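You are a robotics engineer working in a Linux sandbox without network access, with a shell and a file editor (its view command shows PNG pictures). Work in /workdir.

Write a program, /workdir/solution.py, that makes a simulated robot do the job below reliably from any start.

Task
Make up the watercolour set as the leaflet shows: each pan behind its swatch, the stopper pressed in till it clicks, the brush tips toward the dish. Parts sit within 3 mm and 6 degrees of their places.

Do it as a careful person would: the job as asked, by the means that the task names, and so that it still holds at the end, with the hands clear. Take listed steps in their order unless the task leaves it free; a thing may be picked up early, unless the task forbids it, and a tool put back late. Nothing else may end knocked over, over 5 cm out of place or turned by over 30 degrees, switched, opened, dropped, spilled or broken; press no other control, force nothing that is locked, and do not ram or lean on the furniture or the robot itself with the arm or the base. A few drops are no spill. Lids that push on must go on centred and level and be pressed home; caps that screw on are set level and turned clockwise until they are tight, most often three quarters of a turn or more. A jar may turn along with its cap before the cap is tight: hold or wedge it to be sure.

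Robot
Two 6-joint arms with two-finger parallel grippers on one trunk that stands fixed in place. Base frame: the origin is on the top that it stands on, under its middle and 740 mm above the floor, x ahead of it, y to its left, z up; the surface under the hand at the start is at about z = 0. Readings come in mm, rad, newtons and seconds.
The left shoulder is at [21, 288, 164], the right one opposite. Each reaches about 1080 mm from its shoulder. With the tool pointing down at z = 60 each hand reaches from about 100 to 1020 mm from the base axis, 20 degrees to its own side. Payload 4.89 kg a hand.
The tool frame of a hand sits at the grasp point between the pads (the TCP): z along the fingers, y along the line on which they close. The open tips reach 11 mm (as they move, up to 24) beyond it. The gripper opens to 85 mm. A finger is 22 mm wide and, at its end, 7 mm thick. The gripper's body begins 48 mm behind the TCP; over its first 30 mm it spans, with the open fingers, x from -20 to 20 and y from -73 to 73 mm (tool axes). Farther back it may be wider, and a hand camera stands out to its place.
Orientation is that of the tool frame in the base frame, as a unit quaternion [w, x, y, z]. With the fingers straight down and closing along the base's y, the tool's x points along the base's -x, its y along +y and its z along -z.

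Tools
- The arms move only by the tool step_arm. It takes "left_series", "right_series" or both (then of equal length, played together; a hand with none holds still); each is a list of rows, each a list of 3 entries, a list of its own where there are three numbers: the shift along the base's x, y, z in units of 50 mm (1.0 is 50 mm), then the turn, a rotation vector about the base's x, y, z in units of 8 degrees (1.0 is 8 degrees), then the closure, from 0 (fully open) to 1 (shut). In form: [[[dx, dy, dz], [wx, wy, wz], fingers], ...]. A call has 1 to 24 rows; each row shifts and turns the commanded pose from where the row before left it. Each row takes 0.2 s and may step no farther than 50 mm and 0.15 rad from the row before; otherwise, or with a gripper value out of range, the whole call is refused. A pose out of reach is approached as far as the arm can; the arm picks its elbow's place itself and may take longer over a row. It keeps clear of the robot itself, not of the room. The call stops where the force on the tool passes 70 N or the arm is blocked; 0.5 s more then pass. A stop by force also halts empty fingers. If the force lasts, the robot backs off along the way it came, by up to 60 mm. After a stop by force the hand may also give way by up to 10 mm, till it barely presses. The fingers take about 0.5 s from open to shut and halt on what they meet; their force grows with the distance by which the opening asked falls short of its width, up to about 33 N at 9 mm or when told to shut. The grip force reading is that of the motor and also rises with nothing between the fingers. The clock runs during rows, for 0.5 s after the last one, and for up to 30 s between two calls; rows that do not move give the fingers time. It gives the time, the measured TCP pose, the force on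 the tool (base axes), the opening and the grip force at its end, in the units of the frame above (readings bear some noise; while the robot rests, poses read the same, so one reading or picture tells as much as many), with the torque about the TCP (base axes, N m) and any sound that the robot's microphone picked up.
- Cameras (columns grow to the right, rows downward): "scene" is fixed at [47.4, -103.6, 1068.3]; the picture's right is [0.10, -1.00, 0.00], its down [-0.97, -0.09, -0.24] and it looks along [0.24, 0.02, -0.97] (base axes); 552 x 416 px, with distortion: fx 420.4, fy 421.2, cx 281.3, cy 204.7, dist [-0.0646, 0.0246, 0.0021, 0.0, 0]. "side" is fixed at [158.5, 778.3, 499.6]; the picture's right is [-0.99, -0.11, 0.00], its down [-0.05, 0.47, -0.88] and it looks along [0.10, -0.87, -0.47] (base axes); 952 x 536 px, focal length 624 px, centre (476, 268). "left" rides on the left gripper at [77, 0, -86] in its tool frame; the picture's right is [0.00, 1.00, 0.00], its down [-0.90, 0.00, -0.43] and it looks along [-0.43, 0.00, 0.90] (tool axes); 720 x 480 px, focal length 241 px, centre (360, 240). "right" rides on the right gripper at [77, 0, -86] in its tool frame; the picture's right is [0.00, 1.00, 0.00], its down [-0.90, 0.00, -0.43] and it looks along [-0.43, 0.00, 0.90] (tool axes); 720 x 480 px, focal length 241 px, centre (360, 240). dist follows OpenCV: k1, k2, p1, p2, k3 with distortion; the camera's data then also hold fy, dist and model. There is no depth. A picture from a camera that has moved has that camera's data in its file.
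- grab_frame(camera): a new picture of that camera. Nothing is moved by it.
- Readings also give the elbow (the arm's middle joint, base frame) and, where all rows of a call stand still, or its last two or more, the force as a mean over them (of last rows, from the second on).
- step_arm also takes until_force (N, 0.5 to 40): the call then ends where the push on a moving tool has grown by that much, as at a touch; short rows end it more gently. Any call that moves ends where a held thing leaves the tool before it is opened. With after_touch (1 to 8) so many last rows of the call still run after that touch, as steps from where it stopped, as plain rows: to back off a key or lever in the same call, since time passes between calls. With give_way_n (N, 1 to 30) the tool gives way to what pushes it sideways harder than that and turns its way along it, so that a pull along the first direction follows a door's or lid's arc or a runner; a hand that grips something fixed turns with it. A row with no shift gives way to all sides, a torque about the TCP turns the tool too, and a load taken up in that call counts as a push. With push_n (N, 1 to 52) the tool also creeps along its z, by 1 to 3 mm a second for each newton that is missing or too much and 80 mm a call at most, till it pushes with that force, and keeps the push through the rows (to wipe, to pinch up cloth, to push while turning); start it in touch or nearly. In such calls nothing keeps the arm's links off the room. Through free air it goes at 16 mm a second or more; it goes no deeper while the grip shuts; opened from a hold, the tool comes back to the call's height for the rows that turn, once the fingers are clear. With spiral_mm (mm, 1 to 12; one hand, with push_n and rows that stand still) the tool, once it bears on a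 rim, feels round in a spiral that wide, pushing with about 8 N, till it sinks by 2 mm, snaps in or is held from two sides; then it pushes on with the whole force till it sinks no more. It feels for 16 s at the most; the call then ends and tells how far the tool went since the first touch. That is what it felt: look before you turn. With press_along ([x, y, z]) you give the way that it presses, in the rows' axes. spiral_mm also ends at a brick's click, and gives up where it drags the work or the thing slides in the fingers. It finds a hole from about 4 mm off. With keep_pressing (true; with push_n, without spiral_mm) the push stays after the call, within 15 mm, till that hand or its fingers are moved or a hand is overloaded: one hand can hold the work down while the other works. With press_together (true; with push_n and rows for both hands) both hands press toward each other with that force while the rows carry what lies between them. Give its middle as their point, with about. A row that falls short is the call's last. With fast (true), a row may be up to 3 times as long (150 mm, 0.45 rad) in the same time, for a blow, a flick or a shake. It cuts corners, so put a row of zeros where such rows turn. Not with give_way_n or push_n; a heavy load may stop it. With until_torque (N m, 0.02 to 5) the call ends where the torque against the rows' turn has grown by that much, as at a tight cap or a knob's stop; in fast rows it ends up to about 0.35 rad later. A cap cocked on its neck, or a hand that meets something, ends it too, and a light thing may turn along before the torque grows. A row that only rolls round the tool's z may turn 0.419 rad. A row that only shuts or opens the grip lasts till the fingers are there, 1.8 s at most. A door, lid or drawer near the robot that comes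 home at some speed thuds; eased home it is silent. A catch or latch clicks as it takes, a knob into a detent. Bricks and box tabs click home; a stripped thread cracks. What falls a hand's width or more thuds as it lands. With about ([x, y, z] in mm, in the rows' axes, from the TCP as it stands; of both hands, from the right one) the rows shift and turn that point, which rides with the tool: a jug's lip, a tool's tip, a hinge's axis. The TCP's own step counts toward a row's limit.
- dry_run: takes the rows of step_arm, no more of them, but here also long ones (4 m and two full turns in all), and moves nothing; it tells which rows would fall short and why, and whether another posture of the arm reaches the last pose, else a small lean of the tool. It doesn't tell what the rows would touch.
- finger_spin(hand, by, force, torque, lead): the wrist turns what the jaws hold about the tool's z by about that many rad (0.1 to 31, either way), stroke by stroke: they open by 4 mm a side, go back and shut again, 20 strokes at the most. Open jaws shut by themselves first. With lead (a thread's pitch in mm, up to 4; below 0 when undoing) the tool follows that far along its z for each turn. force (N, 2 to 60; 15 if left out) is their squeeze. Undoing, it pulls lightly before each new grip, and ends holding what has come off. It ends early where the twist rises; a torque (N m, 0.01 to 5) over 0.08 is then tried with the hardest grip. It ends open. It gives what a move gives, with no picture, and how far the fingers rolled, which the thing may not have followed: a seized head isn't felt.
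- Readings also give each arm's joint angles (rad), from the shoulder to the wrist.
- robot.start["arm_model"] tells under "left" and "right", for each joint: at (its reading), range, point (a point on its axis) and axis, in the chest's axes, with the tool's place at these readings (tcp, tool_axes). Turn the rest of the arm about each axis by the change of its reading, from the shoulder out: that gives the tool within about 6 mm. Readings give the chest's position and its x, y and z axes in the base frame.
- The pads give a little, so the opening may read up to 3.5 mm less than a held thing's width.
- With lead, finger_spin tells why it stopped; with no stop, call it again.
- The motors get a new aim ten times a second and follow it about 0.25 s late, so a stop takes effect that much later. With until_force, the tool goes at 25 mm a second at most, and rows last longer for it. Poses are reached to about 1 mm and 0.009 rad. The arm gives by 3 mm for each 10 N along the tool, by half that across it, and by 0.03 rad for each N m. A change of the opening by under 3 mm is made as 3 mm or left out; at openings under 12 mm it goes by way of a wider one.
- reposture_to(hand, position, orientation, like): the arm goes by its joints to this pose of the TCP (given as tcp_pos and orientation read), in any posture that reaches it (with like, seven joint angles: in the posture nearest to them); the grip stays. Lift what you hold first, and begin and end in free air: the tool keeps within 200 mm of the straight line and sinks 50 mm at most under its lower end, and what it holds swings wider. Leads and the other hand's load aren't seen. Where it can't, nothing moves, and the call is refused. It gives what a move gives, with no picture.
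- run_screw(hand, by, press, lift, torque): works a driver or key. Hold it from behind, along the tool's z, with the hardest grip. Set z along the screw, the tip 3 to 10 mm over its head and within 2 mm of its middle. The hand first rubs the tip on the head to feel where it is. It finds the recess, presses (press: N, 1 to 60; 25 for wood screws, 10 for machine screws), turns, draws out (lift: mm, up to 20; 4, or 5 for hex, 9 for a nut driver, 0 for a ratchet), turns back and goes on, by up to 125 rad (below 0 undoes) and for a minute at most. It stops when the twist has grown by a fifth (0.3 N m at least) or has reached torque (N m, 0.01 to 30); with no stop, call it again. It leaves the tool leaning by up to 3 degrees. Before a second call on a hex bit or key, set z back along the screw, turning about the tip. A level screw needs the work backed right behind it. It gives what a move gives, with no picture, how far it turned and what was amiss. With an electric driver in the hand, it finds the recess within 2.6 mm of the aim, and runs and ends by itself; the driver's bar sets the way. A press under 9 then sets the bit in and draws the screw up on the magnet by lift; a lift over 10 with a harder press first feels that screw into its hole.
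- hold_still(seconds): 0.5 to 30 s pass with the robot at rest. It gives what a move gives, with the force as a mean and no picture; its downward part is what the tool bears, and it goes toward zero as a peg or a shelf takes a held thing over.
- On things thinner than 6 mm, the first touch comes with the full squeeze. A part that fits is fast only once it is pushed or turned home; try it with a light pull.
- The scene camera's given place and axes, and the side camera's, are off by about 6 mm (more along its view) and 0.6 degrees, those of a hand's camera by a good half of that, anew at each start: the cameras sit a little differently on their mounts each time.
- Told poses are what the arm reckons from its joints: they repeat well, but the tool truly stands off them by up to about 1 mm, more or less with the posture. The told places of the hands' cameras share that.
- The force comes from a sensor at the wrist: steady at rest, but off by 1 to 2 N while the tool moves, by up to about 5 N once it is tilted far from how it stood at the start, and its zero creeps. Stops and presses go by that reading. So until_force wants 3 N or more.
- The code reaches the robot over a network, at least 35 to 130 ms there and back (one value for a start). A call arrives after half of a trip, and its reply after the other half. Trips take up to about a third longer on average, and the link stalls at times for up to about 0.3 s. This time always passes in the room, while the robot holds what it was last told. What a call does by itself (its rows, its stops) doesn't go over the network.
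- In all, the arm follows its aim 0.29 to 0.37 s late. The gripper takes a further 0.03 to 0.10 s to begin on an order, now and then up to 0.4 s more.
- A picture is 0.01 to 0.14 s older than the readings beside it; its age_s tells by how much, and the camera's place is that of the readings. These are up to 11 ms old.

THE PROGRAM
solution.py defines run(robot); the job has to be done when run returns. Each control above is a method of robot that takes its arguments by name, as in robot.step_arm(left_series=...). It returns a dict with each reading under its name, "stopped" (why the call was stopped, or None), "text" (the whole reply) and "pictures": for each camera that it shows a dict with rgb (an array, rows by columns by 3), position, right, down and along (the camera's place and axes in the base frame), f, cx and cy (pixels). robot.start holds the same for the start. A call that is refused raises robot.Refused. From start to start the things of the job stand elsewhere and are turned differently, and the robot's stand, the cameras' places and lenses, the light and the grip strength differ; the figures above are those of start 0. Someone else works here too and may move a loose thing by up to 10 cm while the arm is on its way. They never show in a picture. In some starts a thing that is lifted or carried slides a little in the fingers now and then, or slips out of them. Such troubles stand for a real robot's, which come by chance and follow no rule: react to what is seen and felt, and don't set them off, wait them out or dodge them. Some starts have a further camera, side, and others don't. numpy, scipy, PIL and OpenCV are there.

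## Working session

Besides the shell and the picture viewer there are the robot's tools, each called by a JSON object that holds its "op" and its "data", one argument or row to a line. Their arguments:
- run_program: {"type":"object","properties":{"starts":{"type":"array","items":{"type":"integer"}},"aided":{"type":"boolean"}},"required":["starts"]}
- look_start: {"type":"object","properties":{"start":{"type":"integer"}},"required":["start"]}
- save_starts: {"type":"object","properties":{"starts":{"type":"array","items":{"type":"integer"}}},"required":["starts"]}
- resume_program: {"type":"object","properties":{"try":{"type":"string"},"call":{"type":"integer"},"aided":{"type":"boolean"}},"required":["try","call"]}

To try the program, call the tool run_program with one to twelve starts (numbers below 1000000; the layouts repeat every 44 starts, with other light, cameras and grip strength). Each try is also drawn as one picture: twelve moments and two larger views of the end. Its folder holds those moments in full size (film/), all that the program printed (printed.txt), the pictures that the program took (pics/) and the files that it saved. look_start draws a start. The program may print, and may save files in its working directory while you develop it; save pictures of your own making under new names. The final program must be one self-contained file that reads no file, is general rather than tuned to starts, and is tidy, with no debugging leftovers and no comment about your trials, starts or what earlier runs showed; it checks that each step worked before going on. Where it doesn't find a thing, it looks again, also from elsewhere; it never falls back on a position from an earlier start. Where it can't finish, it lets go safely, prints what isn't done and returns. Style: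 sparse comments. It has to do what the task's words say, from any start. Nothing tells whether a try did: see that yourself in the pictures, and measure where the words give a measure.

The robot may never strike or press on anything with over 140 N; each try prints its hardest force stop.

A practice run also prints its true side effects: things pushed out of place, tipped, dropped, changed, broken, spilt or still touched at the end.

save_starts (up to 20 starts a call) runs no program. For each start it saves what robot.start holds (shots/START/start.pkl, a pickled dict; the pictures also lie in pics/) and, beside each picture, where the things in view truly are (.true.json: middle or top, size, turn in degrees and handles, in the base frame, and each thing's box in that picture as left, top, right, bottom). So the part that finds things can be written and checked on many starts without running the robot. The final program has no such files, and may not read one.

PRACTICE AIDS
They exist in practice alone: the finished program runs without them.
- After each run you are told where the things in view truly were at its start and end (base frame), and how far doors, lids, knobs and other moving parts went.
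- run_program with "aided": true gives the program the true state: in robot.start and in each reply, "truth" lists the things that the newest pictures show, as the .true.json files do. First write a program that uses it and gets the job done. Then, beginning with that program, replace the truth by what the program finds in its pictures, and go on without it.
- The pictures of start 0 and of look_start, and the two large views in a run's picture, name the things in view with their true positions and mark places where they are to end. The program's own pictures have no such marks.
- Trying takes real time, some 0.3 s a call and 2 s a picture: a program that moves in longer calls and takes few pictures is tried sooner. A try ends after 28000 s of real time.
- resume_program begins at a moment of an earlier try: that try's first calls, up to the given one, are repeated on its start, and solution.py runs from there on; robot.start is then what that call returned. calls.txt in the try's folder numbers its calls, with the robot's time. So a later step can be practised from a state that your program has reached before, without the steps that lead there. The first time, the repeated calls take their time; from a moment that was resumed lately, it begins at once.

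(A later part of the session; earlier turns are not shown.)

```bash
cd /workdir && ls && wc -l src/* && diff -r src src_018 | head -150
```

```text
ba0.pkl
build.py
cal.pkl
col.pkl
dev.py
dryS.pkl
ed.py
exp1.py
exp2.py
exp3.py
exp3b.py
explib.py
geo.py
mont.py
off.py
old_view.py
pics
rp.py
runs
shots
show.py
solution.py
src
src_014
src_015
src_017
src_018
st.py
start0
t1.py
t2.py
t3.py
t4.py
t5.py
t6.py
t7.py
t8.py
t9.py
t_ba.py
t_col.py
t_dim.py
t_leaf.py
t_mask.py
t_mast.py
tr.sh
u1.py
u10.py
u11.py
u12.py
u13.py
u14.py
u15.py
u16.py
u17.py
u18.py
u19.py
u2.py
u20.py
u21.py
u22.py
u23.py
u24.py
u25.py
u26.py
u27.py
u28.py
u29.py
u3.py
u30.py
u31.py
u32.py
u33.py
u34.py
u35.py
u36.py
u37.py
u38.py
u39.py
u4.py
u40.py
u41.py
u42.py
u43.py
u44.py
u5.py
u6.py
u7.py
u8.py
u9.py
v
x1.py
x2.py
x3.py
x4.py
x5.py
xdbg.py
xdrop.py
  116 src/a_base.py
  189 src/b_view.py
   81 src/c_kin.py
  178 src/d_edges.py
  301 src/e_find.py
  214 src/f_room.py
  118 src/g_arm.py
  259 src/h_eyes.py
  406 src/i_job.py
 1862 total
diff -r src/g_arm.py src_018/g_arm.py
102,105d101
<     def correct_mount(self, rise):
<         """Where a near picture shows the tray too high, the camera sits farther along its view than was thought."""
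<         self.mount = self.mount + [0, 0, 0.6 * np.clip(rise, -1, 1), 0, 0, 0]
< 
diff -r src/i_job.py src_018/i_job.py
43c43
<     """Where a hole may truly be, about the place that the pictures give for it; x is toward the camera's view."""
---
>     """Where a hole may truly be, about the place that the pictures give for it."""
48c48
<         self.odds = (1 + norm(self.OFFSETS / (0.9, 0.5, 1)) ** 2) ** -2
---
>         self.odds = (1 + (norm(self.OFFSETS) / 0.6) ** 2) ** -2
51c51
<         self.odds[np.abs(self.OFFSETS - at)[:, :2].max(1) < 0.6] *= 0.15
---
>         self.odds[np.abs(self.OFFSETS - at)[:, :2].max(1) < 0.6] *= 0.25
213d212
<             axes = rz(heading(arm.pose))
215,216c214,215
<                 odds.missed((fit.pose.p - goal.p) @ axes)
<             seat = goal.shifted(axes @ odds.best()) @ fit.pose.inv() @ arm.pose
---
>                 odds.missed(goal.inv()(fit.pose.p))
>             seat = goal @ Pose(odds.best()) @ fit.pose.inv() @ arm.pose
222c221
<             dbg('  down', attempt, 'aim', odds.best()[:2], 'end', (arm.pose.p - seat.p) @ axes, arm.force @ axes, arm.moment @ axes)
---
>             dbg('  down', attempt, 'aim', odds.best()[:2], 'end', (arm.pose.p - seat.p) @ goal.R, arm.force @ goal.R, arm.moment @ goal.R)
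318,320c317
<         tray = self.see_tray(view, part.pose.p, [part.solid()])
<         grasp.arm.correct_mount(tray(place.p)[2] - place.p[2])
<         if not self.seen_in_place(part, view, tray):
---
>         if not self.seen_in_place(part, view, self.see_tray(view, part.pose.p, [part.solid()])):
```

```bash
cd /workdir && python build.py xdbg.py && cat src/i_job.py && cp -r src src_020
```

```text
LOOK_FROM, HOVER = 42.0, 16.0
TRIES, MOVES, TIME_ALLOWED = 12, 6, 2700


@dataclass
class Grasp:
    part: Part
    arm: Arm
    park: int
    turn: float
    lean: float
    opening: float
    held: Pose
    goal: Pose = None
    bias: Pose = None

    @property
    def key(self):
        return self.arm.hand, round(math.degrees(self.turn)), round(math.degrees(self.lean))

    @property
    def width(self):
        return self.part.kind.width(self.turn)

    @property
    def holds(self):
        return abs(self.arm.opening + 0.7 - self.width) < 3.3

    def load(self):
        """Spheres round the held part, with room for it to slide down and for long ends to droop."""
        spheres = self.part.kind.spheres()
        spheres[:, 2] -= 4 + 0.3 * np.maximum(np.abs(spheres[:, 0] - self.held.inv().p[0]) - 40, 0)
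        return carry(self.held, spheres)

    def over(self, goal):
        """Where the tool waits before it sets the part down in a pose."""
        tool = goal @ self.held.inv()
        spheres = carry(tool, self.load())
        return tool.shifted(max(HOVER, 3 - (spheres[:, 2] - spheres[:, 3]).min()) * UP)


class Odds:
    """Where a hole may truly be, about the place that the pictures give for it; x is toward the camera's view."""
    OFFSETS = corners(np.linspace(-2, 2, 17), np.linspace(-2, 2, 17), (0,))
    ENTERS = cdist(OFFSETS, OFFSETS, 'chebyshev') < 0.55

    def __init__(self):
        self.odds = (1 + norm(self.OFFSETS / (0.9, 0.5, 1)) ** 2) ** -2

    def missed(self, at):
        self.odds[np.abs(self.OFFSETS - at)[:, :2].max(1) < 0.6] *= 0.15

    def best(self):
        return self.OFFSETS[(self.ENTERS @ self.odds).argmax()]


def lifted(tool):
    return backed_off(tool, 24).shifted(3 * UP)


class Planner(Body):
    """Chooses the hand and the grip for a part."""

    def grips(self, part, batch, banned):
        """The ways to grip a part where it lies, best first."""
        kind, options = part.kind, []
        for arm in self.arms:
            parks, spaces = self.usable_parks(arm), {}
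            for turn, (lean, offset) in itertools.product(kind.turns, batch):
                hold = kind.hold(turn, lean, offset)
                tool = part.pose @ hold
                stops = [(arm.chain.inverse(p), p) for p in (tool, backed_off(tool, LOOK_FROM))]
                if any(q is None for q, _ in stops) or not kind.landings(part.pose, turn, lean):
                    continue
                for (park, others), slack in itertools.product(parks, (13, 7)):
                    opening = kind.width(turn) + slack
                    if (park, opening) not in spaces:
                        spaces[park, opening] = Space(self.room, arm, others, opening, [part])
                    spare = np.min([spaces[park, opening].spare(q, p, 1) for q, p in stops], 0)
                    grasp = Grasp(part, arm, park, turn, lean, opening, hold.inv())
                    if spare.min() > 0 and grasp.key not in banned:
                        cost = (0.4 * (arm is not self.active) + 0.5 * (park != parks[0][0]) + (park > 0)
                                + 0.15 * (13 - slack) - 0.2 * min(spare[-1], 5) + 0.06 * max(COMFORT - spare)
                                + 3 * abs(lean) + 0.3 * abs(stops[0][0][5]) + norm(tool.p - arm.chain.point[0]) / 500
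                                + (kind.period and abs(math.sin(turn - kind.turns[0]))))
                        options.append((cost, grasp, others))
                        break
        return [option[1:] for option in sorted(options, key=lambda o: o[0])]

    def deliveries(self, grasp, others, goals, start):
        """The poses at the goals to which a grip can bring its part, each with the way there from start."""
        room, arm, part, hold = self.room, grasp.arm, grasp.part, grasp.held.inv()
        space = Space(room, arm, others, grasp.width + 6, [part])
        loaded = Space(room, arm, others, grasp.width, [part], grasp.load())
        roll = arm.chain.inverse(start)
        for goal in goals if roll is not None else ():
            options = []
            for pose in part.kind.landings(goal, grasp.turn, grasp.lean):
                tool = pose @ hold
                q = arm.chain.inverse(tool)
                spare = np.full(1, -1) if q is None else space.spare(q, tool, 0.2)
                if spare.min() > 0:
                    off = max(norm(tool(CAMERA_AT)[:2] - room.tray((-25, 20, 0))[:2]), 60)
                    options.append((0.2 * abs(q[5] - roll[5]) + off / 60 + 0.06 * max(COMFORT - spare), pose))
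            for _, pose in sorted(options, key=lambda o: o[0])[:2]:
                for legs in itertools.islice(loaded.routes(start, grasp.over(pose)), 1):
                    yield pose, legs + [[pose @ hold]]

    def plan(self, part, goals, banned):
        """A grip that also lets the part be carried to one of the goals and be let go there."""
        for batch in part.kind.styles:
            tried = Counter()
            for grasp, others in self.grips(part, batch, banned):
                arm, tool = grasp.arm, part.pose @ grasp.held.inv()
                tried[arm, grasp.lean] += 1
                if tried[arm, grasp.lean] > 4:
                    continue
                for grasp.goal, carry_legs in self.deliveries(grasp, others, goals, lifted(tool)):
                    try:
                        self.use(arm, grasp.park)
                    except Trouble:
                        break
                    space = Space(self.room, arm, others, grasp.opening)
                    for legs in itertools.islice(space.routes(arm.pose, backed_off(tool, LOOK_FROM), arm.q), 1):
                        if arm.can_follow(legs + [[tool], [lifted(tool)]] + carry_legs):
                            return grasp
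        return None


class Job(Planner):
    """Picks each part up and sets it into its place."""
    holding = None

    def look_before_grip(self, part, view):
        """The part's exact pose, provided that it still lies where it was seen."""
        kind, was = part.kind, part.pose
        fit = kind.fit([view], was, part.colour, reaches=(6, 3, 2))
        rivals = [kind.fit([view], pose, part.colour)
                  for pose in kind.spot([view], window_round(was.p, max(kind.size) + 20), was.p[2], 2)]
        dbg('pre', part.name, fit.support, fit.count, fit.pose.p - was.p)
        if (fit.support < 0.55 or not self.room.has_colour(part, view, fit.pose) or norm(fit.pose.p - was.p) > 5
                or any(r.support > fit.support and 4 < norm(r.pose.p - fit.pose.p) < 18 for r in rivals)):
            raise Trouble(f'the {part.name} is not where it was')
        return fit.pose if kind.period else Pose(fit.pose.p, was.R)

    def take(self, grasp):
        arm, part, hold = grasp.arm, grasp.part, grasp.held.inv()
        self.travel(arm, backed_off(part.pose @ hold, LOOK_FROM), grasp.opening)
        view = self.look(arm)
        part.pose = self.look_before_grip(part, view)
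        tool = (part.pose @ hold).shifted(arm.pose.p - view.tool.p)
        arm.reach(backed_off(tool, 24), step=25)
        if arm.move(tool, step=5, until_force=6) and norm(arm.pose.p - tool.p) > 1.8:
            dbg('met', arm.pose.p - tool.p, arm.force)
            raise Trouble(f'the fingers met something at the {part.name}')
        arm.settle(tool, 0.8, 2)
        arm.move(opening=0, hold=3)
        dbg('grip', arm.opening, arm.force, 'at', arm.pose.p - tool.p)
        if not grasp.holds:
            raise Trouble(f'the fingers missed the {part.name}')
        view = self.look(arm)
        leeway = ON_TABLE if part.pose.tilt < 0.01 else part.kind.leeway / 4
        fit = part.kind.fit([view], part.pose, part.colour, leeway, axes=part.pose.R)
        if fit.support < 0.4:
            raise Trouble(f'the {part.name} does not sit well in the fingers')
        part.pose = fit.pose
        grasp.held, grasp.bias = view.tool.inv() @ fit.pose, flat(0, 0)
        grasp.bias = self.in_hand(view, grasp).pose.inv() @ fit.pose
        dbg('held', fit.support, grasp.held.p, 'bias', grasp.bias.p, np.degrees(rotvec(grasp.bias.R)))

    @staticmethod
    def in_hand(view, grasp):
        """The held part in a picture. It can slide down between the pads, and swing about the line between them."""
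        kind, colour = grasp.part.kind, grasp.part.colour
        start, axes = view.tool @ grasp.held @ grasp.bias.inv(), rz(heading(view.tool))
        best, pivot = None, start(kind.grip)
        for sway, swing, slide in [(kind.sway, 0, 0), *itertools.product((0.03,), (0, 0.15, -0.15), (0, 4, 8, 12))]:
            turn, leeway = rot(swing * axes[:, 1]), (0.03, 0.3, 4, 0.003, sway, 0.01 if kind.period else 1e-4)
            guess = Pose(pivot + turn @ (start.p - pivot) - slide * UP, turn @ start.R)
            fit = kind.fit([view], guess, colour, leeway, (5, 3, 2), axes)
            if best is None or fit.support > best.support + 0.06:
                best = fit
            if best.support > 0.8:
                break
        best.pose = best.pose @ grasp.bias
        return best

    @staticmethod
    def check_held(grasp):
        if not grasp.holds:
            raise Trouble(f'the {grasp.part.name} slipped out of the fingers')

    def lift(self, grasp):
        tool, self.holding = grasp.arm.aim, grasp
        grasp.arm.reach(tool.shifted(3 * UP), lifted(tool), step=12)
        self.check_held(grasp)

    def carry_over(self, grasp):
        self.travel(grasp.arm, grasp.over(grasp.goal), None, [grasp.part], grasp.load(), 36)
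        self.check_held(grasp)

    def put(self, grasp, place):
        """Sets the held part into its place, given in the tray's frame."""
        arm, part, kind, odds = grasp.arm, grasp.part, grasp.part.kind, Odds()
        for attempt in range(12):
            view = self.look(arm)
            fit = self.in_hand(view, grasp)
            if fit.support < 0.45:
                raise Trouble(f'the {part.name} has turned in the fingers')
            goal = self.see_tray(view, self.room.tray(place.p), [fit.pose(kind.hull())]) @ place
            goal = goal @ flat(0, 0, 0, 0 if kind.period else (goal.inv() @ fit.pose).yaw)
            dbg('  hand', fit.support, 'slid', (grasp.held.inv() @ view.tool.inv() @ fit.pose).p, np.degrees(rotvec((grasp.held.inv() @ view.tool.inv() @ fit.pose).R)), 'rel', (goal.inv() @ fit.pose).p, np.degrees(rotvec((goal.inv() @ fit.pose).R)))
            axes = rz(heading(arm.pose))
            if attempt:
                odds.missed((fit.pose.p - goal.p) @ axes)
            seat = goal.shifted(axes @ odds.best()) @ fit.pose.inv() @ arm.pose
            above = seat.shifted((kind.entry + 2) * UP)
            if attempt:
                arm.reach(arm.aim.at_height(above.p[2]))
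            arm.settle(above, 0.35)
            arm.move(arm.aim.shifted(-(kind.entry + 4.5) * UP), step=2, until_force=7)
            dbg('  down', attempt, 'aim', odds.best()[:2], 'end', (arm.pose.p - seat.p) @ axes, arm.force @ axes, arm.moment @ axes)
            self.check_held(grasp)
            if arm.pose.p[2] - seat.p[2] < kind.entry - 3.2:
                part.pose = self.room.tray @ place
                return
        raise Trouble(f'the {part.name} does not go into its place')

    def let_go(self, grasp):
        arm, self.holding = grasp.arm, None
        arm.move(opening=grasp.width + 6, hold=3)
        arm.reach(backed_off(arm.aim, 14), backed_off(arm.aim, LOOK_FROM), step=14, hold=1)

    def set_down(self, grasp):
        """Lowers the held part until it stands on what is below it."""
        arm = grasp.arm
        height = (arm.pose @ grasp.held)(grasp.part.kind.hull())[:, 2].min()
        arm.move(arm.aim.shifted(-(height + 3) * UP), step=4, until_force=7)
        self.check_held(grasp)
        grasp.part.come_to_rest(arm.pose @ grasp.held)
        self.let_go(grasp)

    def put_aside(self, grasp):
        arm = grasp.arm
        arm.move(arm.pose.shifted(12 * UP), step=6)
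        spots = self.room.free_spots(grasp.part, 6)
        for grasp.goal, _ in self.deliveries(grasp, self.other(arm).body(), spots, arm.pose):
            with suppress(Trouble):
                self.carry_over(grasp)
                break
            self.check_held(grasp)
        self.set_down(grasp)

    def free_hand(self):
        """After a trouble: sets down what is still held, and draws the open hand back."""
        arm, grasp = self.active, self.holding
        if grasp is not None:
            with suppress(Trouble):
                self.check_held(grasp)
                self.put_aside(grasp)
            if self.holding is not None:
                grasp.part.pose, self.holding = flat(*arm.pose.p[:2]), None
        with suppress(Trouble):
            if arm.asked == 0:
                arm.move(opening=min(FULL_OPENING, arm.opening + 8), hold=3)
            if arm.pose.p[2] < 70:
                arm.move(backed_off(arm.pose, 30), step=15)

    def press_home(self, part):
        """Presses on the stopper's top with shut fingers until it clicks."""
        arm, top = self.active, part.pose((part.kind.size[2] + tip_reach(0)) * UP)
        space = Space(self.room, arm, self.other(arm).body(), 0)
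        tools = [Pose(top, pointing_down(heading(arm.pose) + turn)) for turn in (0, 1, -1, 2, -2, 3)]
        tool = next((t for t in tools if space.fits(t.shifted(3 * UP), 0) > 0), None)
        if tool is None:
            raise Trouble('the stopper cannot be pressed from here')
        self.travel(arm, tool.shifted(16 * UP), 0)
        arm.move(hold=2)
        for force in (24, 38):
            arm.settle(tool.shifted(6 * UP), 0.6, 2)
            arm.move(tool.shifted(-18 * UP), step=1.5, until_force=force)
            dbg('press', arm.pose.p - tool.p, arm.force, arm.clicked)
            if arm.clicked:
                break
        arm.reach(tool.shifted(8 * UP), tool.shifted(30 * UP), step=12)
        arm.move(opening=50, hold=3)
        if not any(a.clicked for a in self.arms):
            raise Trouble('the stopper did not click')

    def seen_in_place(self, part, view, tray, least=0.5):
        guess = (tray @ part.place).shifted((part.kind is STOPPER and not part.placed) * 1.4 * UP)
        fit = part.kind.fit([view], guess, part.colour)
        dbg('seated', part.name, fit.support, fit.count, (guess.inv() @ fit.pose).p, np.degrees((guess.inv() @ fit.pose).yaw))
        return (fit.support > least and fit.count > 15 and part.sits_right(fit.pose, tray)
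                and self.room.has_colour(part, view, fit.pose))

    def fetch(self, part, banned):
        """Brings a part to its place, or first to a spot on the table, to be righted or gripped anew."""
        grasp = None if part.fallen else self.plan(part, [self.room.tray @ part.place], banned)
        direct = grasp is not None
        grasp = grasp or self.plan(part, self.room.free_spots(part, 3), banned)
        if grasp is None:
            banned.clear()
            raise Trouble(f'there is no way to grip the {part.name}')
        dbg('plan', part.name, grasp.key, grasp.park, grasp.opening, grasp.arm.clock, direct)
        place = self.room.tray.inv() @ grasp.goal
        banned.add(grasp.key)
        self.take(grasp)
        self.lift(grasp)
        banned.clear()
        self.carry_over(grasp)
        if not direct:
            self.set_down(grasp)
            return
        self.put(grasp, place)
        self.let_go(grasp)
        view = self.look(grasp.arm)
        tray = self.see_tray(view, part.pose.p, [part.solid()])
        grasp.arm.correct_mount(tray(place.p)[2] - place.p[2])
        if not self.seen_in_place(part, view, tray):
            raise Trouble(f'the {part.name} does not sit in its place')
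        part.pose = self.room.tray @ part.place

    @property
    def late(self):
        return max(arm.clock for arm in self.arms) > TIME_ALLOWED

    def attend(self, part):
        """Keeps at one part until it is in its place or the tries are spent."""
        room, banned, fetched = self.room, set(), 0
        for _ in range(TRIES):
            try:
                if room.tray_doubted:
                    self.locate_tray()
                if part.doubted:
                    was = part.pose
                    self.search(part)
                    if was is not None and norm(part.pose.p - was.p) > 8:
                        banned.clear()
                if not part.sits_right(part.pose, room.tray):
                    if fetched == MOVES:
                        return
                    self.fetch(part, banned)
                    fetched += 1
                if part.sits_right(part.pose, room.tray):
                    if part.kind is STOPPER:
                        self.press_home(part)
                    part.placed = True
                    return
            except Trouble as trouble:
                print(f'{part.name}: {trouble}')
                self.free_hand()
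                part.doubted = True
                if isinstance(trouble, Lost) or self.late:
                    return

    def inspect(self):
        """Looks the tray over. A part that another one rests on is vouched for by that one."""
        room, views, seen = self.room, [], set()
        for _ in range(3):
            for view in self.look_at(room.tray((0, 0, TRAY_TOP)), 210, views):
                views.append(view)
                tray = self.see_tray(view, room.tray.p)
                for part in reversed(room.parts):
                    if part.placed and part not in seen and self.seen_in_place(part, view, tray, 0.35):
                        seen |= {part, *room.supports(part)}
            if all(part in seen for part in room.parts if part.placed):
                return
        for part in room.parts:
            if part.placed and part not in seen:
                print(f'The {part.name} is not seen in its place')
                part.placed, part.doubted = False, True

    def make_up(self):
        room = self.room
        self.survey()
        for _ in range(3):
            for part in room.parts:
                if not part.placed and all(p.placed for p in room.supports(part)) and not self.late:
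                    self.attend(part)
            try:
                if room.tray_doubted:
                    self.locate_tray()
                self.inspect()
            except Trouble as trouble:
                print(f'Looking the set over: {trouble}')
                continue
            if all(part.placed for part in room.parts):
                return

    def withdraw(self):
        self.free_hand()
        for arm in (self.active, self.other(self.active)):
            with suppress(Trouble):
                self.park(arm)


def run(robot):
    job = Job(robot)
    try:
        job.make_up()
    except Trouble as trouble:
        print(f'Stopped: {trouble}')
    job.withdraw()
    missing = [part.name for part in job.room.parts if not part.placed]
    print(f'Not done: {", ".join(missing)}.' if missing else 'The set is made up.')
```

{"op": "run_program", "data": {
  "starts": [57,61,64,65,66,67,68,69,70,71,72,103]
}}

```text
start 57: the program ran to its end; ended at 604 s after 491 calls; force stops 0; side effects: none; picture: runs/020_start57/film.png
truly, at the start (base frame, mm): yellow paint pan middle [359.0, 187.0, 8.0], turned -85.0 degrees; orange paint pan middle [230.0, 128.0, 8.0], turned -109.0 degrees; red paint pan middle [512.0, 227.0, 8.0], turned -120.0 degrees; pink paint pan middle [222.0, 329.0, 8.0], turned -63.0 degrees; purple paint pan middle [473.0, 168.0, 8.0], turned -99.0 degrees; blue paint pan middle [329.0, 331.0, 8.0], turned -104.0 degrees; teal paint pan middle [418.0, 284.0, 8.0], turned -70.0 degrees; green paint pan middle [351.0, 276.0, 8.0], turned -86.0 degrees; beige paint pan middle [180.0, 258.0, 8.0], turned -84.0 degrees; brown paint pan middle [443.0, 365.0, 8.0], turned -114.0 degrees; grey paint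 pan middle [287.0, 174.0, 8.0], turned -74.0 degrees; black paint pan middle [481.0, 94.0, 8.0], turned -102.0 degrees; mixing dish middle [226.0, -292.0, 9.0], turned -62.0 degrees; water pot middle [194.0, 64.0, 21.0], turned -37.0 degrees; brush rest middle [196.0, -63.0, 12.0], turned 93.0 degrees; small cane brush middle [443.0, -252.0, 24.0], turned -90.0 degrees
truly, at the end (base frame, mm): yellow paint pan middle [419.0, 108.0, 20.0], turned 89.0 degrees; orange paint pan middle [419.0, 82.0, 20.0], turned 90.0 degrees; red paint pan middle [419.0, 54.0, 20.0], turned -90.0 degrees; pink paint pan middle [419.0, 28.0, 20.0], turned -90.0 degrees; purple paint pan middle [419.0, 0.0, 20.0], turned 90.0 degrees; blue paint pan middle [419.0, -26.0, 20.0], turned 90.0 degrees; teal paint pan middle [367.0, 108.0, 20.0], turned 89.0 degrees; green paint pan middle [367.0, 81.0, 20.0], turned 89.0 degrees; beige paint pan middle [367.0, 54.0, 20.0], turned -90.0 degrees; brown paint pan middle [367.0, 27.0, 20.0], turned -90.0 degrees; grey paint pan middle [367.0, 1.0, 20.0], turned -90.0 degrees; black paint pan middle [367.0, -26.0, 20.0], turned -90.0 degrees; mixing dish middle [315.0, -87.0, 22.0], turned -31.0 degrees; water pot middle [403.0, -87.0, 33.0], turned -40.0 degrees; brush rest middle [302.0, 27.0, 24.0], turned -89.0 degrees; small cane brush middle [318.0, 35.0, 36.0], turned -90.0 degrees
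                                                                                                                                                                                                                                                                                                                                                                                                                                                                                                                                                                                                                                                                                                                                                                                                                                                                                                                                                                                                                                                                                                                                                                                                                                                                                                                                                                                                                                                                                                                                                                                                                                                                                                                                                                                                                                                                                                                                                                                                                                                                                                                                                                                                                                                                                                                                                                                                                                                                                                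                                                                                               
end

start 61: the program ran to its end; ended at 636 s after 514 calls; force stops 0; side effects: none; picture: runs/020_start61/film.png
truly, at the start (base frame, mm): yellow paint pan middle [373.0, 70.0, 8.0], turned -79.0 degrees; orange paint pan middle [178.0, 108.0, 8.0], turned -52.0 degrees; red paint pan middle [418.0, 178.0, 8.0], turned -117.0 degrees; pink paint pan middle [313.0, 282.0, 8.0], turned -178.0 degrees; purple paint pan middle [477.0, 23.0, 8.0], turned -164.0 degrees; blue paint pan middle [226.0, 187.0, 8.0], turned -103.0 degrees; teal paint pan middle [426.0, 63.0, 8.0], turned -62.0 degrees; green paint pan middle [484.0, 136.0, 8.0], turned 108.0 degrees; beige paint pan middle [341.0, 204.0, 8.0], turned -103.0 degrees; brown paint pan middle [431.0, 247.0, 8.0], turned -89.0 degrees; grey paint pan middle [221.0, -34.0, 8.0], turned 3.0 degrees; black paint pan middle [243.0, 99.0, 8.0], turned -95.0 degrees; mixing dish middle [148.0, -302.0, 9.0], turned -30.0 degrees; water pot middle [46.0, -182.0, 21.0], turned -91.0 degrees; brush rest middle [213.0, -99.0, 12.0], turned 141.0 degrees; small cane brush middle [443.0, -352.0, 24.0], turned -90.0 degrees
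truly, at the end (base frame, mm): yellow paint pan middle [418.0, 8.0, 20.0], turned -89.0 degrees; orange paint pan middle [419.0, -19.0, 20.0], turned 91.0 degrees; red paint pan middle [419.0, -45.0, 20.0], turned -90.0 degrees; pink paint pan middle [419.0, -73.0, 20.0], turned 90.0 degrees; purple paint pan middle [419.0, -100.0, 20.0], turned 91.0 degrees; blue paint pan middle [418.0, -126.0, 20.0], turned -89.0 degrees; teal paint pan middle [366.0, 8.0, 20.0], turned 90.0 degrees; green paint pan middle [366.0, -19.0, 20.0], turned -89.0 degrees; beige paint pan middle [366.0, -46.0, 20.0], turned 90.0 degrees; brown paint pan middle [367.0, -73.0, 20.0], turned -89.0 degrees; grey paint pan middle [366.0, -100.0, 20.0], turned -90.0 degrees; black paint pan middle [367.0, -127.0, 20.0], turned -91.0 degrees; mixing dish middle [315.0, -187.0, 21.0], turned -29.0 degrees; water pot middle [403.0, -187.0, 33.0], turned 117.0 degrees; brush rest middle [301.0, -12.0, 24.0], turned -90.0 degrees; small cane brush middle [317.0, -65.0, 36.0], turned -90.0 degrees
                                                                                                                                                                                                                                                                                                                                                                                                                                                                                                                                                                                                                                                                                                                                                                                                                                                                                                                                                                                                                                                                                                                                                                                                                                                                                                                                                                 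                                                                                                                                                                                                                                                                                                                                                                                                                                                                                                                                                                                                                                                                                                                                                                                                                                                                                                                                                                                                                                                                                                                                                                                                                              
end

start 64: the program ran to its end; ended at 627 s after 508 calls; force stops 0; side effects: none; picture: runs/020_start64/film.png
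truly, at the start (base frame, mm): yellow paint pan middle [178.0, 46.0, 8.0], turned -58.0 degrees; orange paint pan middle [112.0, 48.0, 8.0], turned -98.0 degrees; red paint pan middle [488.0, 221.0, 8.0], turned -83.0 degrees; pink paint pan middle [399.0, 238.0, 8.0], turned -93.0 degrees; purple paint pan middle [378.0, 113.0, 8.0], turned -70.0 degrees; blue paint pan middle [239.0, 322.0, 8.0], turned -114.0 degrees; teal paint pan middle [183.0, 124.0, 8.0], turned -96.0 degrees; green paint pan middle [300.0, 117.0, 8.0], turned -120.0 degrees; beige paint pan middle [162.0, 241.0, 8.0], turned -108.0 degrees; brown paint pan middle [293.0, 328.0, 8.0], turned -91.0 degrees; grey paint pan middle [236.0, 149.0, 8.0], turned -85.0 degrees; black paint pan middle [323.0, 173.0, 8.0], turned -83.0 degrees; mixing dish middle [243.0, -399.0, 9.0], turned -99.0 degrees; water pot middle [336.0, -481.0, 21.0], turned 22.0 degrees; brush rest middle [196.0, -460.0, 12.0], turned 94.0 degrees; small cane brush middle [393.0, -302.0, 24.0], turned -90.0 degrees
truly, at the end (base frame, mm): yellow paint pan middle [369.0, 58.0, 20.0], turned 91.0 degrees; orange paint pan middle [369.0, 31.0, 20.0], turned 90.0 degrees; red paint pan middle [369.0, 4.0, 20.0], turned 90.0 degrees; pink paint pan middle [369.0, -23.0, 20.0], turned -90.0 degrees; purple paint pan middle [369.0, -50.0, 20.0], turned -90.0 degrees; blue paint pan middle [369.0, -77.0, 20.0], turned 90.0 degrees; teal paint pan middle [317.0, 58.0, 20.0], turned -90.0 degrees; green paint pan middle [317.0, 31.0, 20.0], turned -91.0 degrees; beige paint pan middle [317.0, 4.0, 20.0], turned -89.0 degrees; brown paint pan middle [317.0, -23.0, 20.0], turned -90.0 degrees; grey paint pan middle [317.0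, -50.0, 20.0], turned -90.0 degrees; black paint pan middle [317.0, -77.0, 20.0], turned -90.0 degrees; mixing dish middle [265.0, -138.0, 21.0], turned -124.0 degrees; water pot middle [353.0, -137.0, 33.0], turned 20.0 degrees; brush rest middle [252.0, 38.0, 24.0], turned 90.0 degrees; small cane brush middle [237.0, -15.0, 36.0], turned -90.0 degrees
                                                                                                                                                                                                                                                                                                                                                                                                                                                                                                                                                                                                                                                                                                                                                                                                                                                                                                                                                                                                                                                                                                                                                                                                                                                                                                                                                                                                                                                                                                                                                                                                                                                                                                                                                                                                                                                                                                                                                                                                                                                                                                                          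                                                                                                                                                                                                                                                                                                                                                                                                                                                                     
end

start 65: the program ran to its end; ended at 648 s after 555 calls; force stops 0; side effects: none; picture: runs/020_start65/film.png
truly, at the start (base frame, mm): yellow paint pan middle [368.0, 164.0, 8.0], turned -89.0 degrees; orange paint pan middle [279.0, 225.0, 8.0], turned -49.0 degrees; red paint pan middle [425.0, 279.0, 8.0], turned -128.0 degrees; pink paint pan middle [391.0, 394.0, 8.0], turned 169.0 degrees; purple paint pan middle [486.0, 193.0, 8.0], turned -77.0 degrees; blue paint pan middle [350.0, 332.0, 8.0], turned 56.0 degrees; teal paint pan middle [363.0, 286.0, 8.0], turned -85.0 degrees; green paint pan middle [488.0, 149.0, 8.0], turned -89.0 degrees; beige paint pan middle [422.0, 212.0, 8.0], turned -136.0 degrees; brown paint pan middle [480.0, 327.0, 8.0], turned -85.0 degrees; grey paint pan middle [215.0, 172.0, 8.0], turned -127.0 degrees; black paint pan middle [345.0, 233.0, 8.0], turned -92.0 degrees; mixing dish middle [294.0, -290.0, 9.0], turned -99.0 degrees; water pot middle [204.0, -395.0, 21.0], turned -49.0 degrees; brush rest middle [178.0, 92.0, 12.0], turned 0.0 degrees; small cane brush middle [443.0, -252.0, 24.0], turned -90.0 degrees
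truly, at the end (base frame, mm): yellow paint pan middle [418.0, 111.0, 20.0], turned -89.0 degrees; orange paint pan middle [418.0, 84.0, 20.0], turned 90.0 degrees; red paint pan middle [418.0, 56.0, 20.0], turned -90.0 degrees; pink paint pan middle [418.0, 29.0, 20.0], turned 91.0 degrees; purple paint pan middle [419.0, 3.0, 20.0], turned -90.0 degrees; blue paint pan middle [419.0, -24.0, 20.0], turned -89.0 degrees; teal paint pan middle [365.0, 110.0, 20.0], turned 90.0 degrees; green paint pan middle [365.0, 83.0, 20.0], turned 90.0 degrees; beige paint pan middle [366.0, 56.0, 20.0], turned -89.0 degrees; brown paint pan middle [366.0, 29.0, 20.0], turned -89.0 degrees; grey paint pan middle [366.0, 2.0, 20.0], turned 91.0 degrees; black paint pan middle [366.0, -25.0, 20.0], turned -89.0 degrees; mixing dish middle [315.0, -86.0, 21.0], turned 142.0 degrees; water pot middle [403.0, -86.0, 33.0], turned 6.0 degrees; brush rest middle [301.0, 27.0, 24.0], turned 91.0 degrees; small cane brush middle [317.0, 36.0, 36.0], turned -89.0 degrees
                                                                                                                                                                                                                                                                                                                                                                                                                                                                                                                                                                                                                                                                                                                                                                                                                                                                                                                                                                                                                                                                                                                                                                                                                                                                                                                                                                                  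                                                                                                                                                                                                                                                                                                                                                                                                                                                                                                                                                                                                                                                                                                                                                                                                                                                                                                                                                                                                                                                                                                                                                                                                             
end

start 66: the program ran to its end; ended at 609 s after 488 calls; force stops 0; side effects: none; picture: runs/020_start66/film.png
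truly, at the start (base frame, mm): yellow paint pan middle [258.0, 122.0, 8.0], turned -105.0 degrees; orange paint pan middle [93.0, 119.0, 8.0], turned -79.0 degrees; red paint pan middle [429.0, 193.0, 8.0], turned -88.0 degrees; pink paint pan middle [310.0, 233.0, 8.0], turned -95.0 degrees; purple paint pan middle [353.0, 156.0, 8.0], turned -64.0 degrees; blue paint pan middle [178.0, 290.0, 8.0], turned -122.0 degrees; teal paint pan middle [370.0, 108.0, 8.0], turned -68.0 degrees; green paint pan middle [308.0, 146.0, 8.0], turned 6.0 degrees; beige paint pan middle [81.0, 208.0, 8.0], turned 98.0 degrees; brown paint pan middle [371.0, 292.0, 8.0], turned -107.0 degrees; grey paint pan middle [166.0, 166.0, 8.0], turned -118.0 degrees; black paint pan middle [191.0, 223.0, 8.0], turned 105.0 degrees; mixing dish middle [219.0, -268.0, 9.0], turned 119.0 degrees; water pot middle [61.0, -159.0, 21.0], turned 5.0 degrees; brush rest middle [87.0, 50.0, 12.0], turned 50.0 degrees; small cane brush middle [343.0, -302.0, 24.0], turned -90.0 degrees
truly, at the end (base frame, mm): yellow paint pan middle [319.0, 58.0, 20.0], turned -90.0 degrees; orange paint pan middle [319.0, 31.0, 20.0], turned 90.0 degrees; red paint pan middle [319.0, 4.0, 20.0], turned 90.0 degrees; pink paint pan middle [319.0, -23.0, 20.0], turned -90.0 degrees; purple paint pan middle [319.0, -50.0, 20.0], turned -90.0 degrees; blue paint pan middle [319.0, -77.0, 20.0], turned 91.0 degrees; teal paint pan middle [267.0, 58.0, 20.0], turned 89.0 degrees; green paint pan middle [267.0, 31.0, 20.0], turned 90.0 degrees; beige paint pan middle [267.0, 4.0, 20.0], turned 89.0 degrees; brown paint pan middle [267.0, -23.0, 20.0], turned -90.0 degrees; grey paint pan middle [267.0, -50.0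, 20.0], turned -90.0 degrees; black paint pan middle [267.0, -77.0, 20.0], turned 90.0 degrees; mixing dish middle [216.0, -138.0, 22.0], turned -32.0 degrees; water pot middle [303.0, -138.0, 33.0], turned -147.0 degrees; brush rest middle [202.0, -24.0, 24.0], turned 90.0 degrees; small cane brush middle [188.0, -15.0, 36.0], turned -90.0 degrees
                                                                                                                                                                                                                                                                                                                                                                                                                                                                                                                                                                                                                                                                                                                                                                                                                                                                                                                                                                                                                                                                                                                                                                                                                                                                                                                                                                                                                                                                                                                                                                                                                                                                                                                                                                                                                                                                                                                                                                                                                                                                                                                                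                                                                                                                                                                                                                                                                                                                                                                                                                                                               
end

start 67: the program ran to its end; ended at 583 s after 514 calls; force stops 0; side effects: none; picture: runs/020_start67/film.png
truly, at the start (base frame, mm): yellow paint pan middle [342.0, 163.0, 8.0], turned -98.0 degrees; orange paint pan middle [191.0, 227.0, 8.0], turned -66.0 degrees; red paint pan middle [474.0, 268.0, 8.0], turned -88.0 degrees; pink paint pan middle [400.0, 382.0, 8.0], turned -98.0 degrees; purple paint pan middle [487.0, 103.0, 8.0], turned -87.0 degrees; blue paint pan middle [284.0, 229.0, 8.0], turned -133.0 degrees; teal paint pan middle [431.0, 182.0, 8.0], turned -73.0 degrees; green paint pan middle [410.0, 275.0, 8.0], turned -124.0 degrees; beige paint pan middle [287.0, 299.0, 8.0], turned 93.0 degrees; brown paint pan middle [357.0, 332.0, 8.0], turned -57.0 degrees; grey paint pan middle [230.0, 142.0, 8.0], turned -99.0 degrees; black paint pan middle [355.0, 222.0, 8.0], turned -93.0 degrees; mixing dish middle [194.0, -242.0, 9.0], turned -110.0 degrees; water pot middle [297.0, -179.0, 21.0], turned 38.0 degrees; brush rest middle [160.0, -162.0, 12.0], turned -38.0 degrees; small cane brush middle [443.0, -252.0, 24.0], turned -90.0 degrees
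truly, at the end (base frame, mm): yellow paint pan middle [419.0, 108.0, 20.0], turned -90.0 degrees; orange paint pan middle [419.0, 81.0, 20.0], turned 90.0 degrees; red paint pan middle [419.0, 55.0, 20.0], turned 90.0 degrees; pink paint pan middle [419.0, 27.0, 20.0], turned -90.0 degrees; purple paint pan middle [419.0, 0.0, 20.0], turned -90.0 degrees; blue paint pan middle [419.0, -27.0, 20.0], turned 89.0 degrees; teal paint pan middle [367.0, 108.0, 20.0], turned 90.0 degrees; green paint pan middle [367.0, 81.0, 20.0], turned -90.0 degrees; beige paint pan middle [367.0, 54.0, 20.0], turned 91.0 degrees; brown paint pan middle [367.0, 27.0, 20.0], turned -90.0 degrees; grey paint pan middle [367.0, 0.0, 20.0], turned -89.0 degrees; black paint pan middle [367.0, -27.0, 20.0], turned -90.0 degrees; mixing dish middle [315.0, -87.0, 21.0], turned 98.0 degrees; water pot middle [403.0, -87.0, 33.0], turned 125.0 degrees; brush rest middle [302.0, 26.0, 24.0], turned 90.0 degrees; small cane brush middle [317.0, 35.0, 36.0], turned -90.0 degrees
                                                                                                                                                                                                                                                                                                                                                                                                                                                                                                                                                                                                                                                                                                                                                                                                                                                                                                                                                                                                                                                                                                                                                                                                                                                                                                                                                                                 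                                                                                                                                                                                                                                                                                                                                                                                                                                                                                                                                                                                                                                                                                                                                                                                                                                                                                                                                                                                                                                                                                                                                                                                                              
end

start 68: the program ran to its end; ended at 565 s after 497 calls; force stops 0; side effects: none; picture: runs/020_start68/film.png
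truly, at the start (base frame, mm): yellow paint pan middle [356.0, 212.0, 8.0], turned 178.0 degrees; orange paint pan middle [230.0, 165.0, 8.0], turned -97.0 degrees; red paint pan middle [534.0, 318.0, 8.0], turned -116.0 degrees; pink paint pan middle [362.0, 403.0, 8.0], turned -97.0 degrees; purple paint pan middle [481.0, 206.0, 8.0], turned -75.0 degrees; blue paint pan middle [305.0, 379.0, 8.0], turned -78.0 degrees; teal paint pan middle [413.0, 332.0, 8.0], turned -75.0 degrees; green paint pan middle [487.0, 267.0, 8.0], turned 118.0 degrees; beige paint pan middle [200.0, 230.0, 8.0], turned -75.0 degrees; brown paint pan middle [325.0, 329.0, 8.0], turned -61.0 degrees; grey paint pan middle [180.0, 166.0, 8.0], turned -56.0 degrees; black paint pan middle [393.0, 274.0, 8.0], turned -81.0 degrees; mixing dish middle [223.0, -274.0, 9.0], turned -60.0 degrees; water pot middle [174.0, -41.0, 21.0], turned 126.0 degrees; brush rest middle [255.0, -128.0, 12.0], turned 84.0 degrees; small cane brush middle [443.0, -202.0, 24.0], turned -90.0 degrees
truly, at the end (base frame, mm): yellow paint pan middle [419.0, 157.0, 20.0], turned -90.0 degrees; orange paint pan middle [419.0, 130.0, 20.0], turned 90.0 degrees; red paint pan middle [419.0, 103.0, 20.0], turned -90.0 degrees; pink paint pan middle [419.0, 76.0, 20.0], turned -90.0 degrees; purple paint pan middle [418.0, 49.0, 20.0], turned -90.0 degrees; blue paint pan middle [419.0, 22.0, 20.0], turned -90.0 degrees; teal paint pan middle [367.0, 157.0, 20.0], turned 89.0 degrees; green paint pan middle [367.0, 130.0, 20.0], turned -89.0 degrees; beige paint pan middle [367.0, 103.0, 20.0], turned -91.0 degrees; brown paint pan middle [367.0, 76.0, 20.0], turned -90.0 degrees; grey paint pan middle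 [367.0, 49.0, 20.0], turned -90.0 degrees; black paint pan middle [366.0, 22.0, 20.0], turned -90.0 degrees; mixing dish middle [315.0, -39.0, 21.0], turned -32.0 degrees; water pot middle [403.0, -39.0, 33.0], turned 122.0 degrees; brush rest middle [302.0, 75.0, 24.0], turned -90.0 degrees; small cane brush middle [317.0, 84.0, 36.0], turned -90.0 degrees
                                                                                                                                                                                                                                                                                                                                                                                                                                                                                                                                                                                                                                                                                                                                                                                                                                                                                                                                                                                                                                                                                                                                                                                                                                                                                                                                                                                                                                                                                                                                                                                                                                                                                                                                                                                                                                                                                                                                                                                                                                                                                                                       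                                                                                                                                                                                                                                                                                                                                                                                                                                                                        
end

start 69: the program ran to its end; ended at 639 s after 507 calls; force stops 0; side effects: none; picture: runs/020_start69/film.png
truly, at the start (base frame, mm): yellow paint pan middle [319.0, 124.0, 8.0], turned -97.0 degrees; orange paint pan middle [180.0, 172.0, 8.0], turned -69.0 degrees; red paint pan middle [420.0, 218.0, 8.0], turned -77.0 degrees; pink paint pan middle [204.0, 332.0, 8.0], turned 94.0 degrees; purple paint pan middle [395.0, 115.0, 8.0], turned -96.0 degrees; blue paint pan middle [146.0, 235.0, 8.0], turned -101.0 degrees; teal paint pan middle [241.0, 192.0, 8.0], turned -93.0 degrees; green paint pan middle [291.0, 227.0, 8.0], turned -79.0 degrees; beige paint pan middle [120.0, 190.0, 8.0], turned -74.0 degrees; brown paint pan middle [343.0, 234.0, 8.0], turned -54.0 degrees; grey paint pan middle [153.0, 107.0, 8.0], turned -126.0 degrees; black paint pan middle [346.0, 185.0, 8.0], turned -94.0 degrees; mixing dish middle [188.0, -342.0, 9.0], turned -79.0 degrees; water pot middle [352.0, -468.0, 21.0], turned 101.0 degrees; brush rest middle [576.0, -351.0, 12.0], turned -138.0 degrees; small cane brush middle [393.0, -302.0, 24.0], turned -90.0 degrees
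truly, at the end (base frame, mm): yellow paint pan middle [369.0, 58.0, 20.0], turned -90.0 degrees; orange paint pan middle [369.0, 31.0, 20.0], turned 90.0 degrees; red paint pan middle [369.0, 4.0, 20.0], turned 90.0 degrees; pink paint pan middle [369.0, -23.0, 20.0], turned 90.0 degrees; purple paint pan middle [369.0, -50.0, 20.0], turned 90.0 degrees; blue paint pan middle [369.0, -77.0, 20.0], turned -90.0 degrees; teal paint pan middle [317.0, 58.0, 20.0], turned 90.0 degrees; green paint pan middle [317.0, 31.0, 20.0], turned 90.0 degrees; beige paint pan middle [317.0, 4.0, 20.0], turned -90.0 degrees; brown paint pan middle [317.0, -23.0, 20.0], turned -89.0 degrees; grey paint pan middle [317.0, -49.0, 20.0], turned -90.0 degrees; black paint pan middle [317.0, -77.0, 20.0], turned -90.0 degrees; mixing dish middle [265.0, -137.0, 21.0], turned -50.0 degrees; water pot middle [353.0, -137.0, 33.0], turned 98.0 degrees; brush rest middle [252.0, -24.0, 24.0], turned 90.0 degrees; small cane brush middle [237.0, -15.0, 36.0], turned -90.0 degrees
                                                                                                                                                                                                                                                                                                                                                                                                                                                                                                                                                                                                                                                                                                                                                                                                                                                                                                                                                                                                                                                                                                                                                                                                                                                                                                                                                                            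                                                                                                                                                                                                                                                                                                                                                                                                                                                                                                                                                                                                                                                                                                                                                                                                                                                                                                                                                                                                                                                                                                                                                                                                                   
end

start 70: the program ran to its end; ended at 578 s after 485 calls; force stops 0; side effects: none; picture: runs/020_start70/film.png
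truly, at the start (base frame, mm): yellow paint pan middle [295.0, 135.0, 8.0], turned -104.0 degrees; orange paint pan middle [104.0, 100.0, 8.0], turned -118.0 degrees; red paint pan middle [479.0, 212.0, 8.0], turned -114.0 degrees; pink paint pan middle [298.0, 305.0, 8.0], turned -109.0 degrees; purple paint pan middle [478.0, 124.0, 8.0], turned 48.0 degrees; blue paint pan middle [180.0, 167.0, 8.0], turned -123.0 degrees; teal paint pan middle [291.0, 224.0, 8.0], turned -109.0 degrees; green paint pan middle [400.0, 115.0, 8.0], turned -50.0 degrees; beige paint pan middle [238.0, 245.0, 8.0], turned -77.0 degrees; brown paint pan middle [401.0, 224.0, 8.0], turned -64.0 degrees; grey paint pan middle [218.0, 108.0, 8.0], turned -97.0 degrees; black paint pan middle [290.0, 175.0, 8.0], turned -93.0 degrees; mixing dish middle [232.0, -353.0, 9.0], turned -130.0 degrees; water pot middle [93.0, -213.0, 21.0], turned 70.0 degrees; brush rest middle [101.0, -76.0, 12.0], turned 103.0 degrees; small cane brush middle [393.0, -302.0, 24.0], turned -90.0 degrees
truly, at the end (base frame, mm): yellow paint pan middle [369.0, 58.0, 20.0], turned -90.0 degrees; orange paint pan middle [369.0, 31.0, 20.0], turned 90.0 degrees; red paint pan middle [369.0, 4.0, 20.0], turned -90.0 degrees; pink paint pan middle [369.0, -23.0, 20.0], turned -90.0 degrees; purple paint pan middle [369.0, -50.0, 20.0], turned -90.0 degrees; blue paint pan middle [369.0, -77.0, 20.0], turned -90.0 degrees; teal paint pan middle [317.0, 58.0, 20.0], turned -90.0 degrees; green paint pan middle [317.0, 31.0, 20.0], turned 89.0 degrees; beige paint pan middle [317.0, 4.0, 20.0], turned -89.0 degrees; brown paint pan middle [317.0, -23.0, 20.0], turned -90.0 degrees; grey paint pan middle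 [317.0, -50.0, 20.0], turned -89.0 degrees; black paint pan middle [317.0, -77.0, 20.0], turned -91.0 degrees; mixing dish middle [265.0, -137.0, 22.0], turned 167.0 degrees; water pot middle [354.0, -137.0, 33.0], turned 98.0 degrees; brush rest middle [252.0, -24.0, 24.0], turned -90.0 degrees; small cane brush middle [267.0, -16.0, 36.0], turned -90.0 degrees
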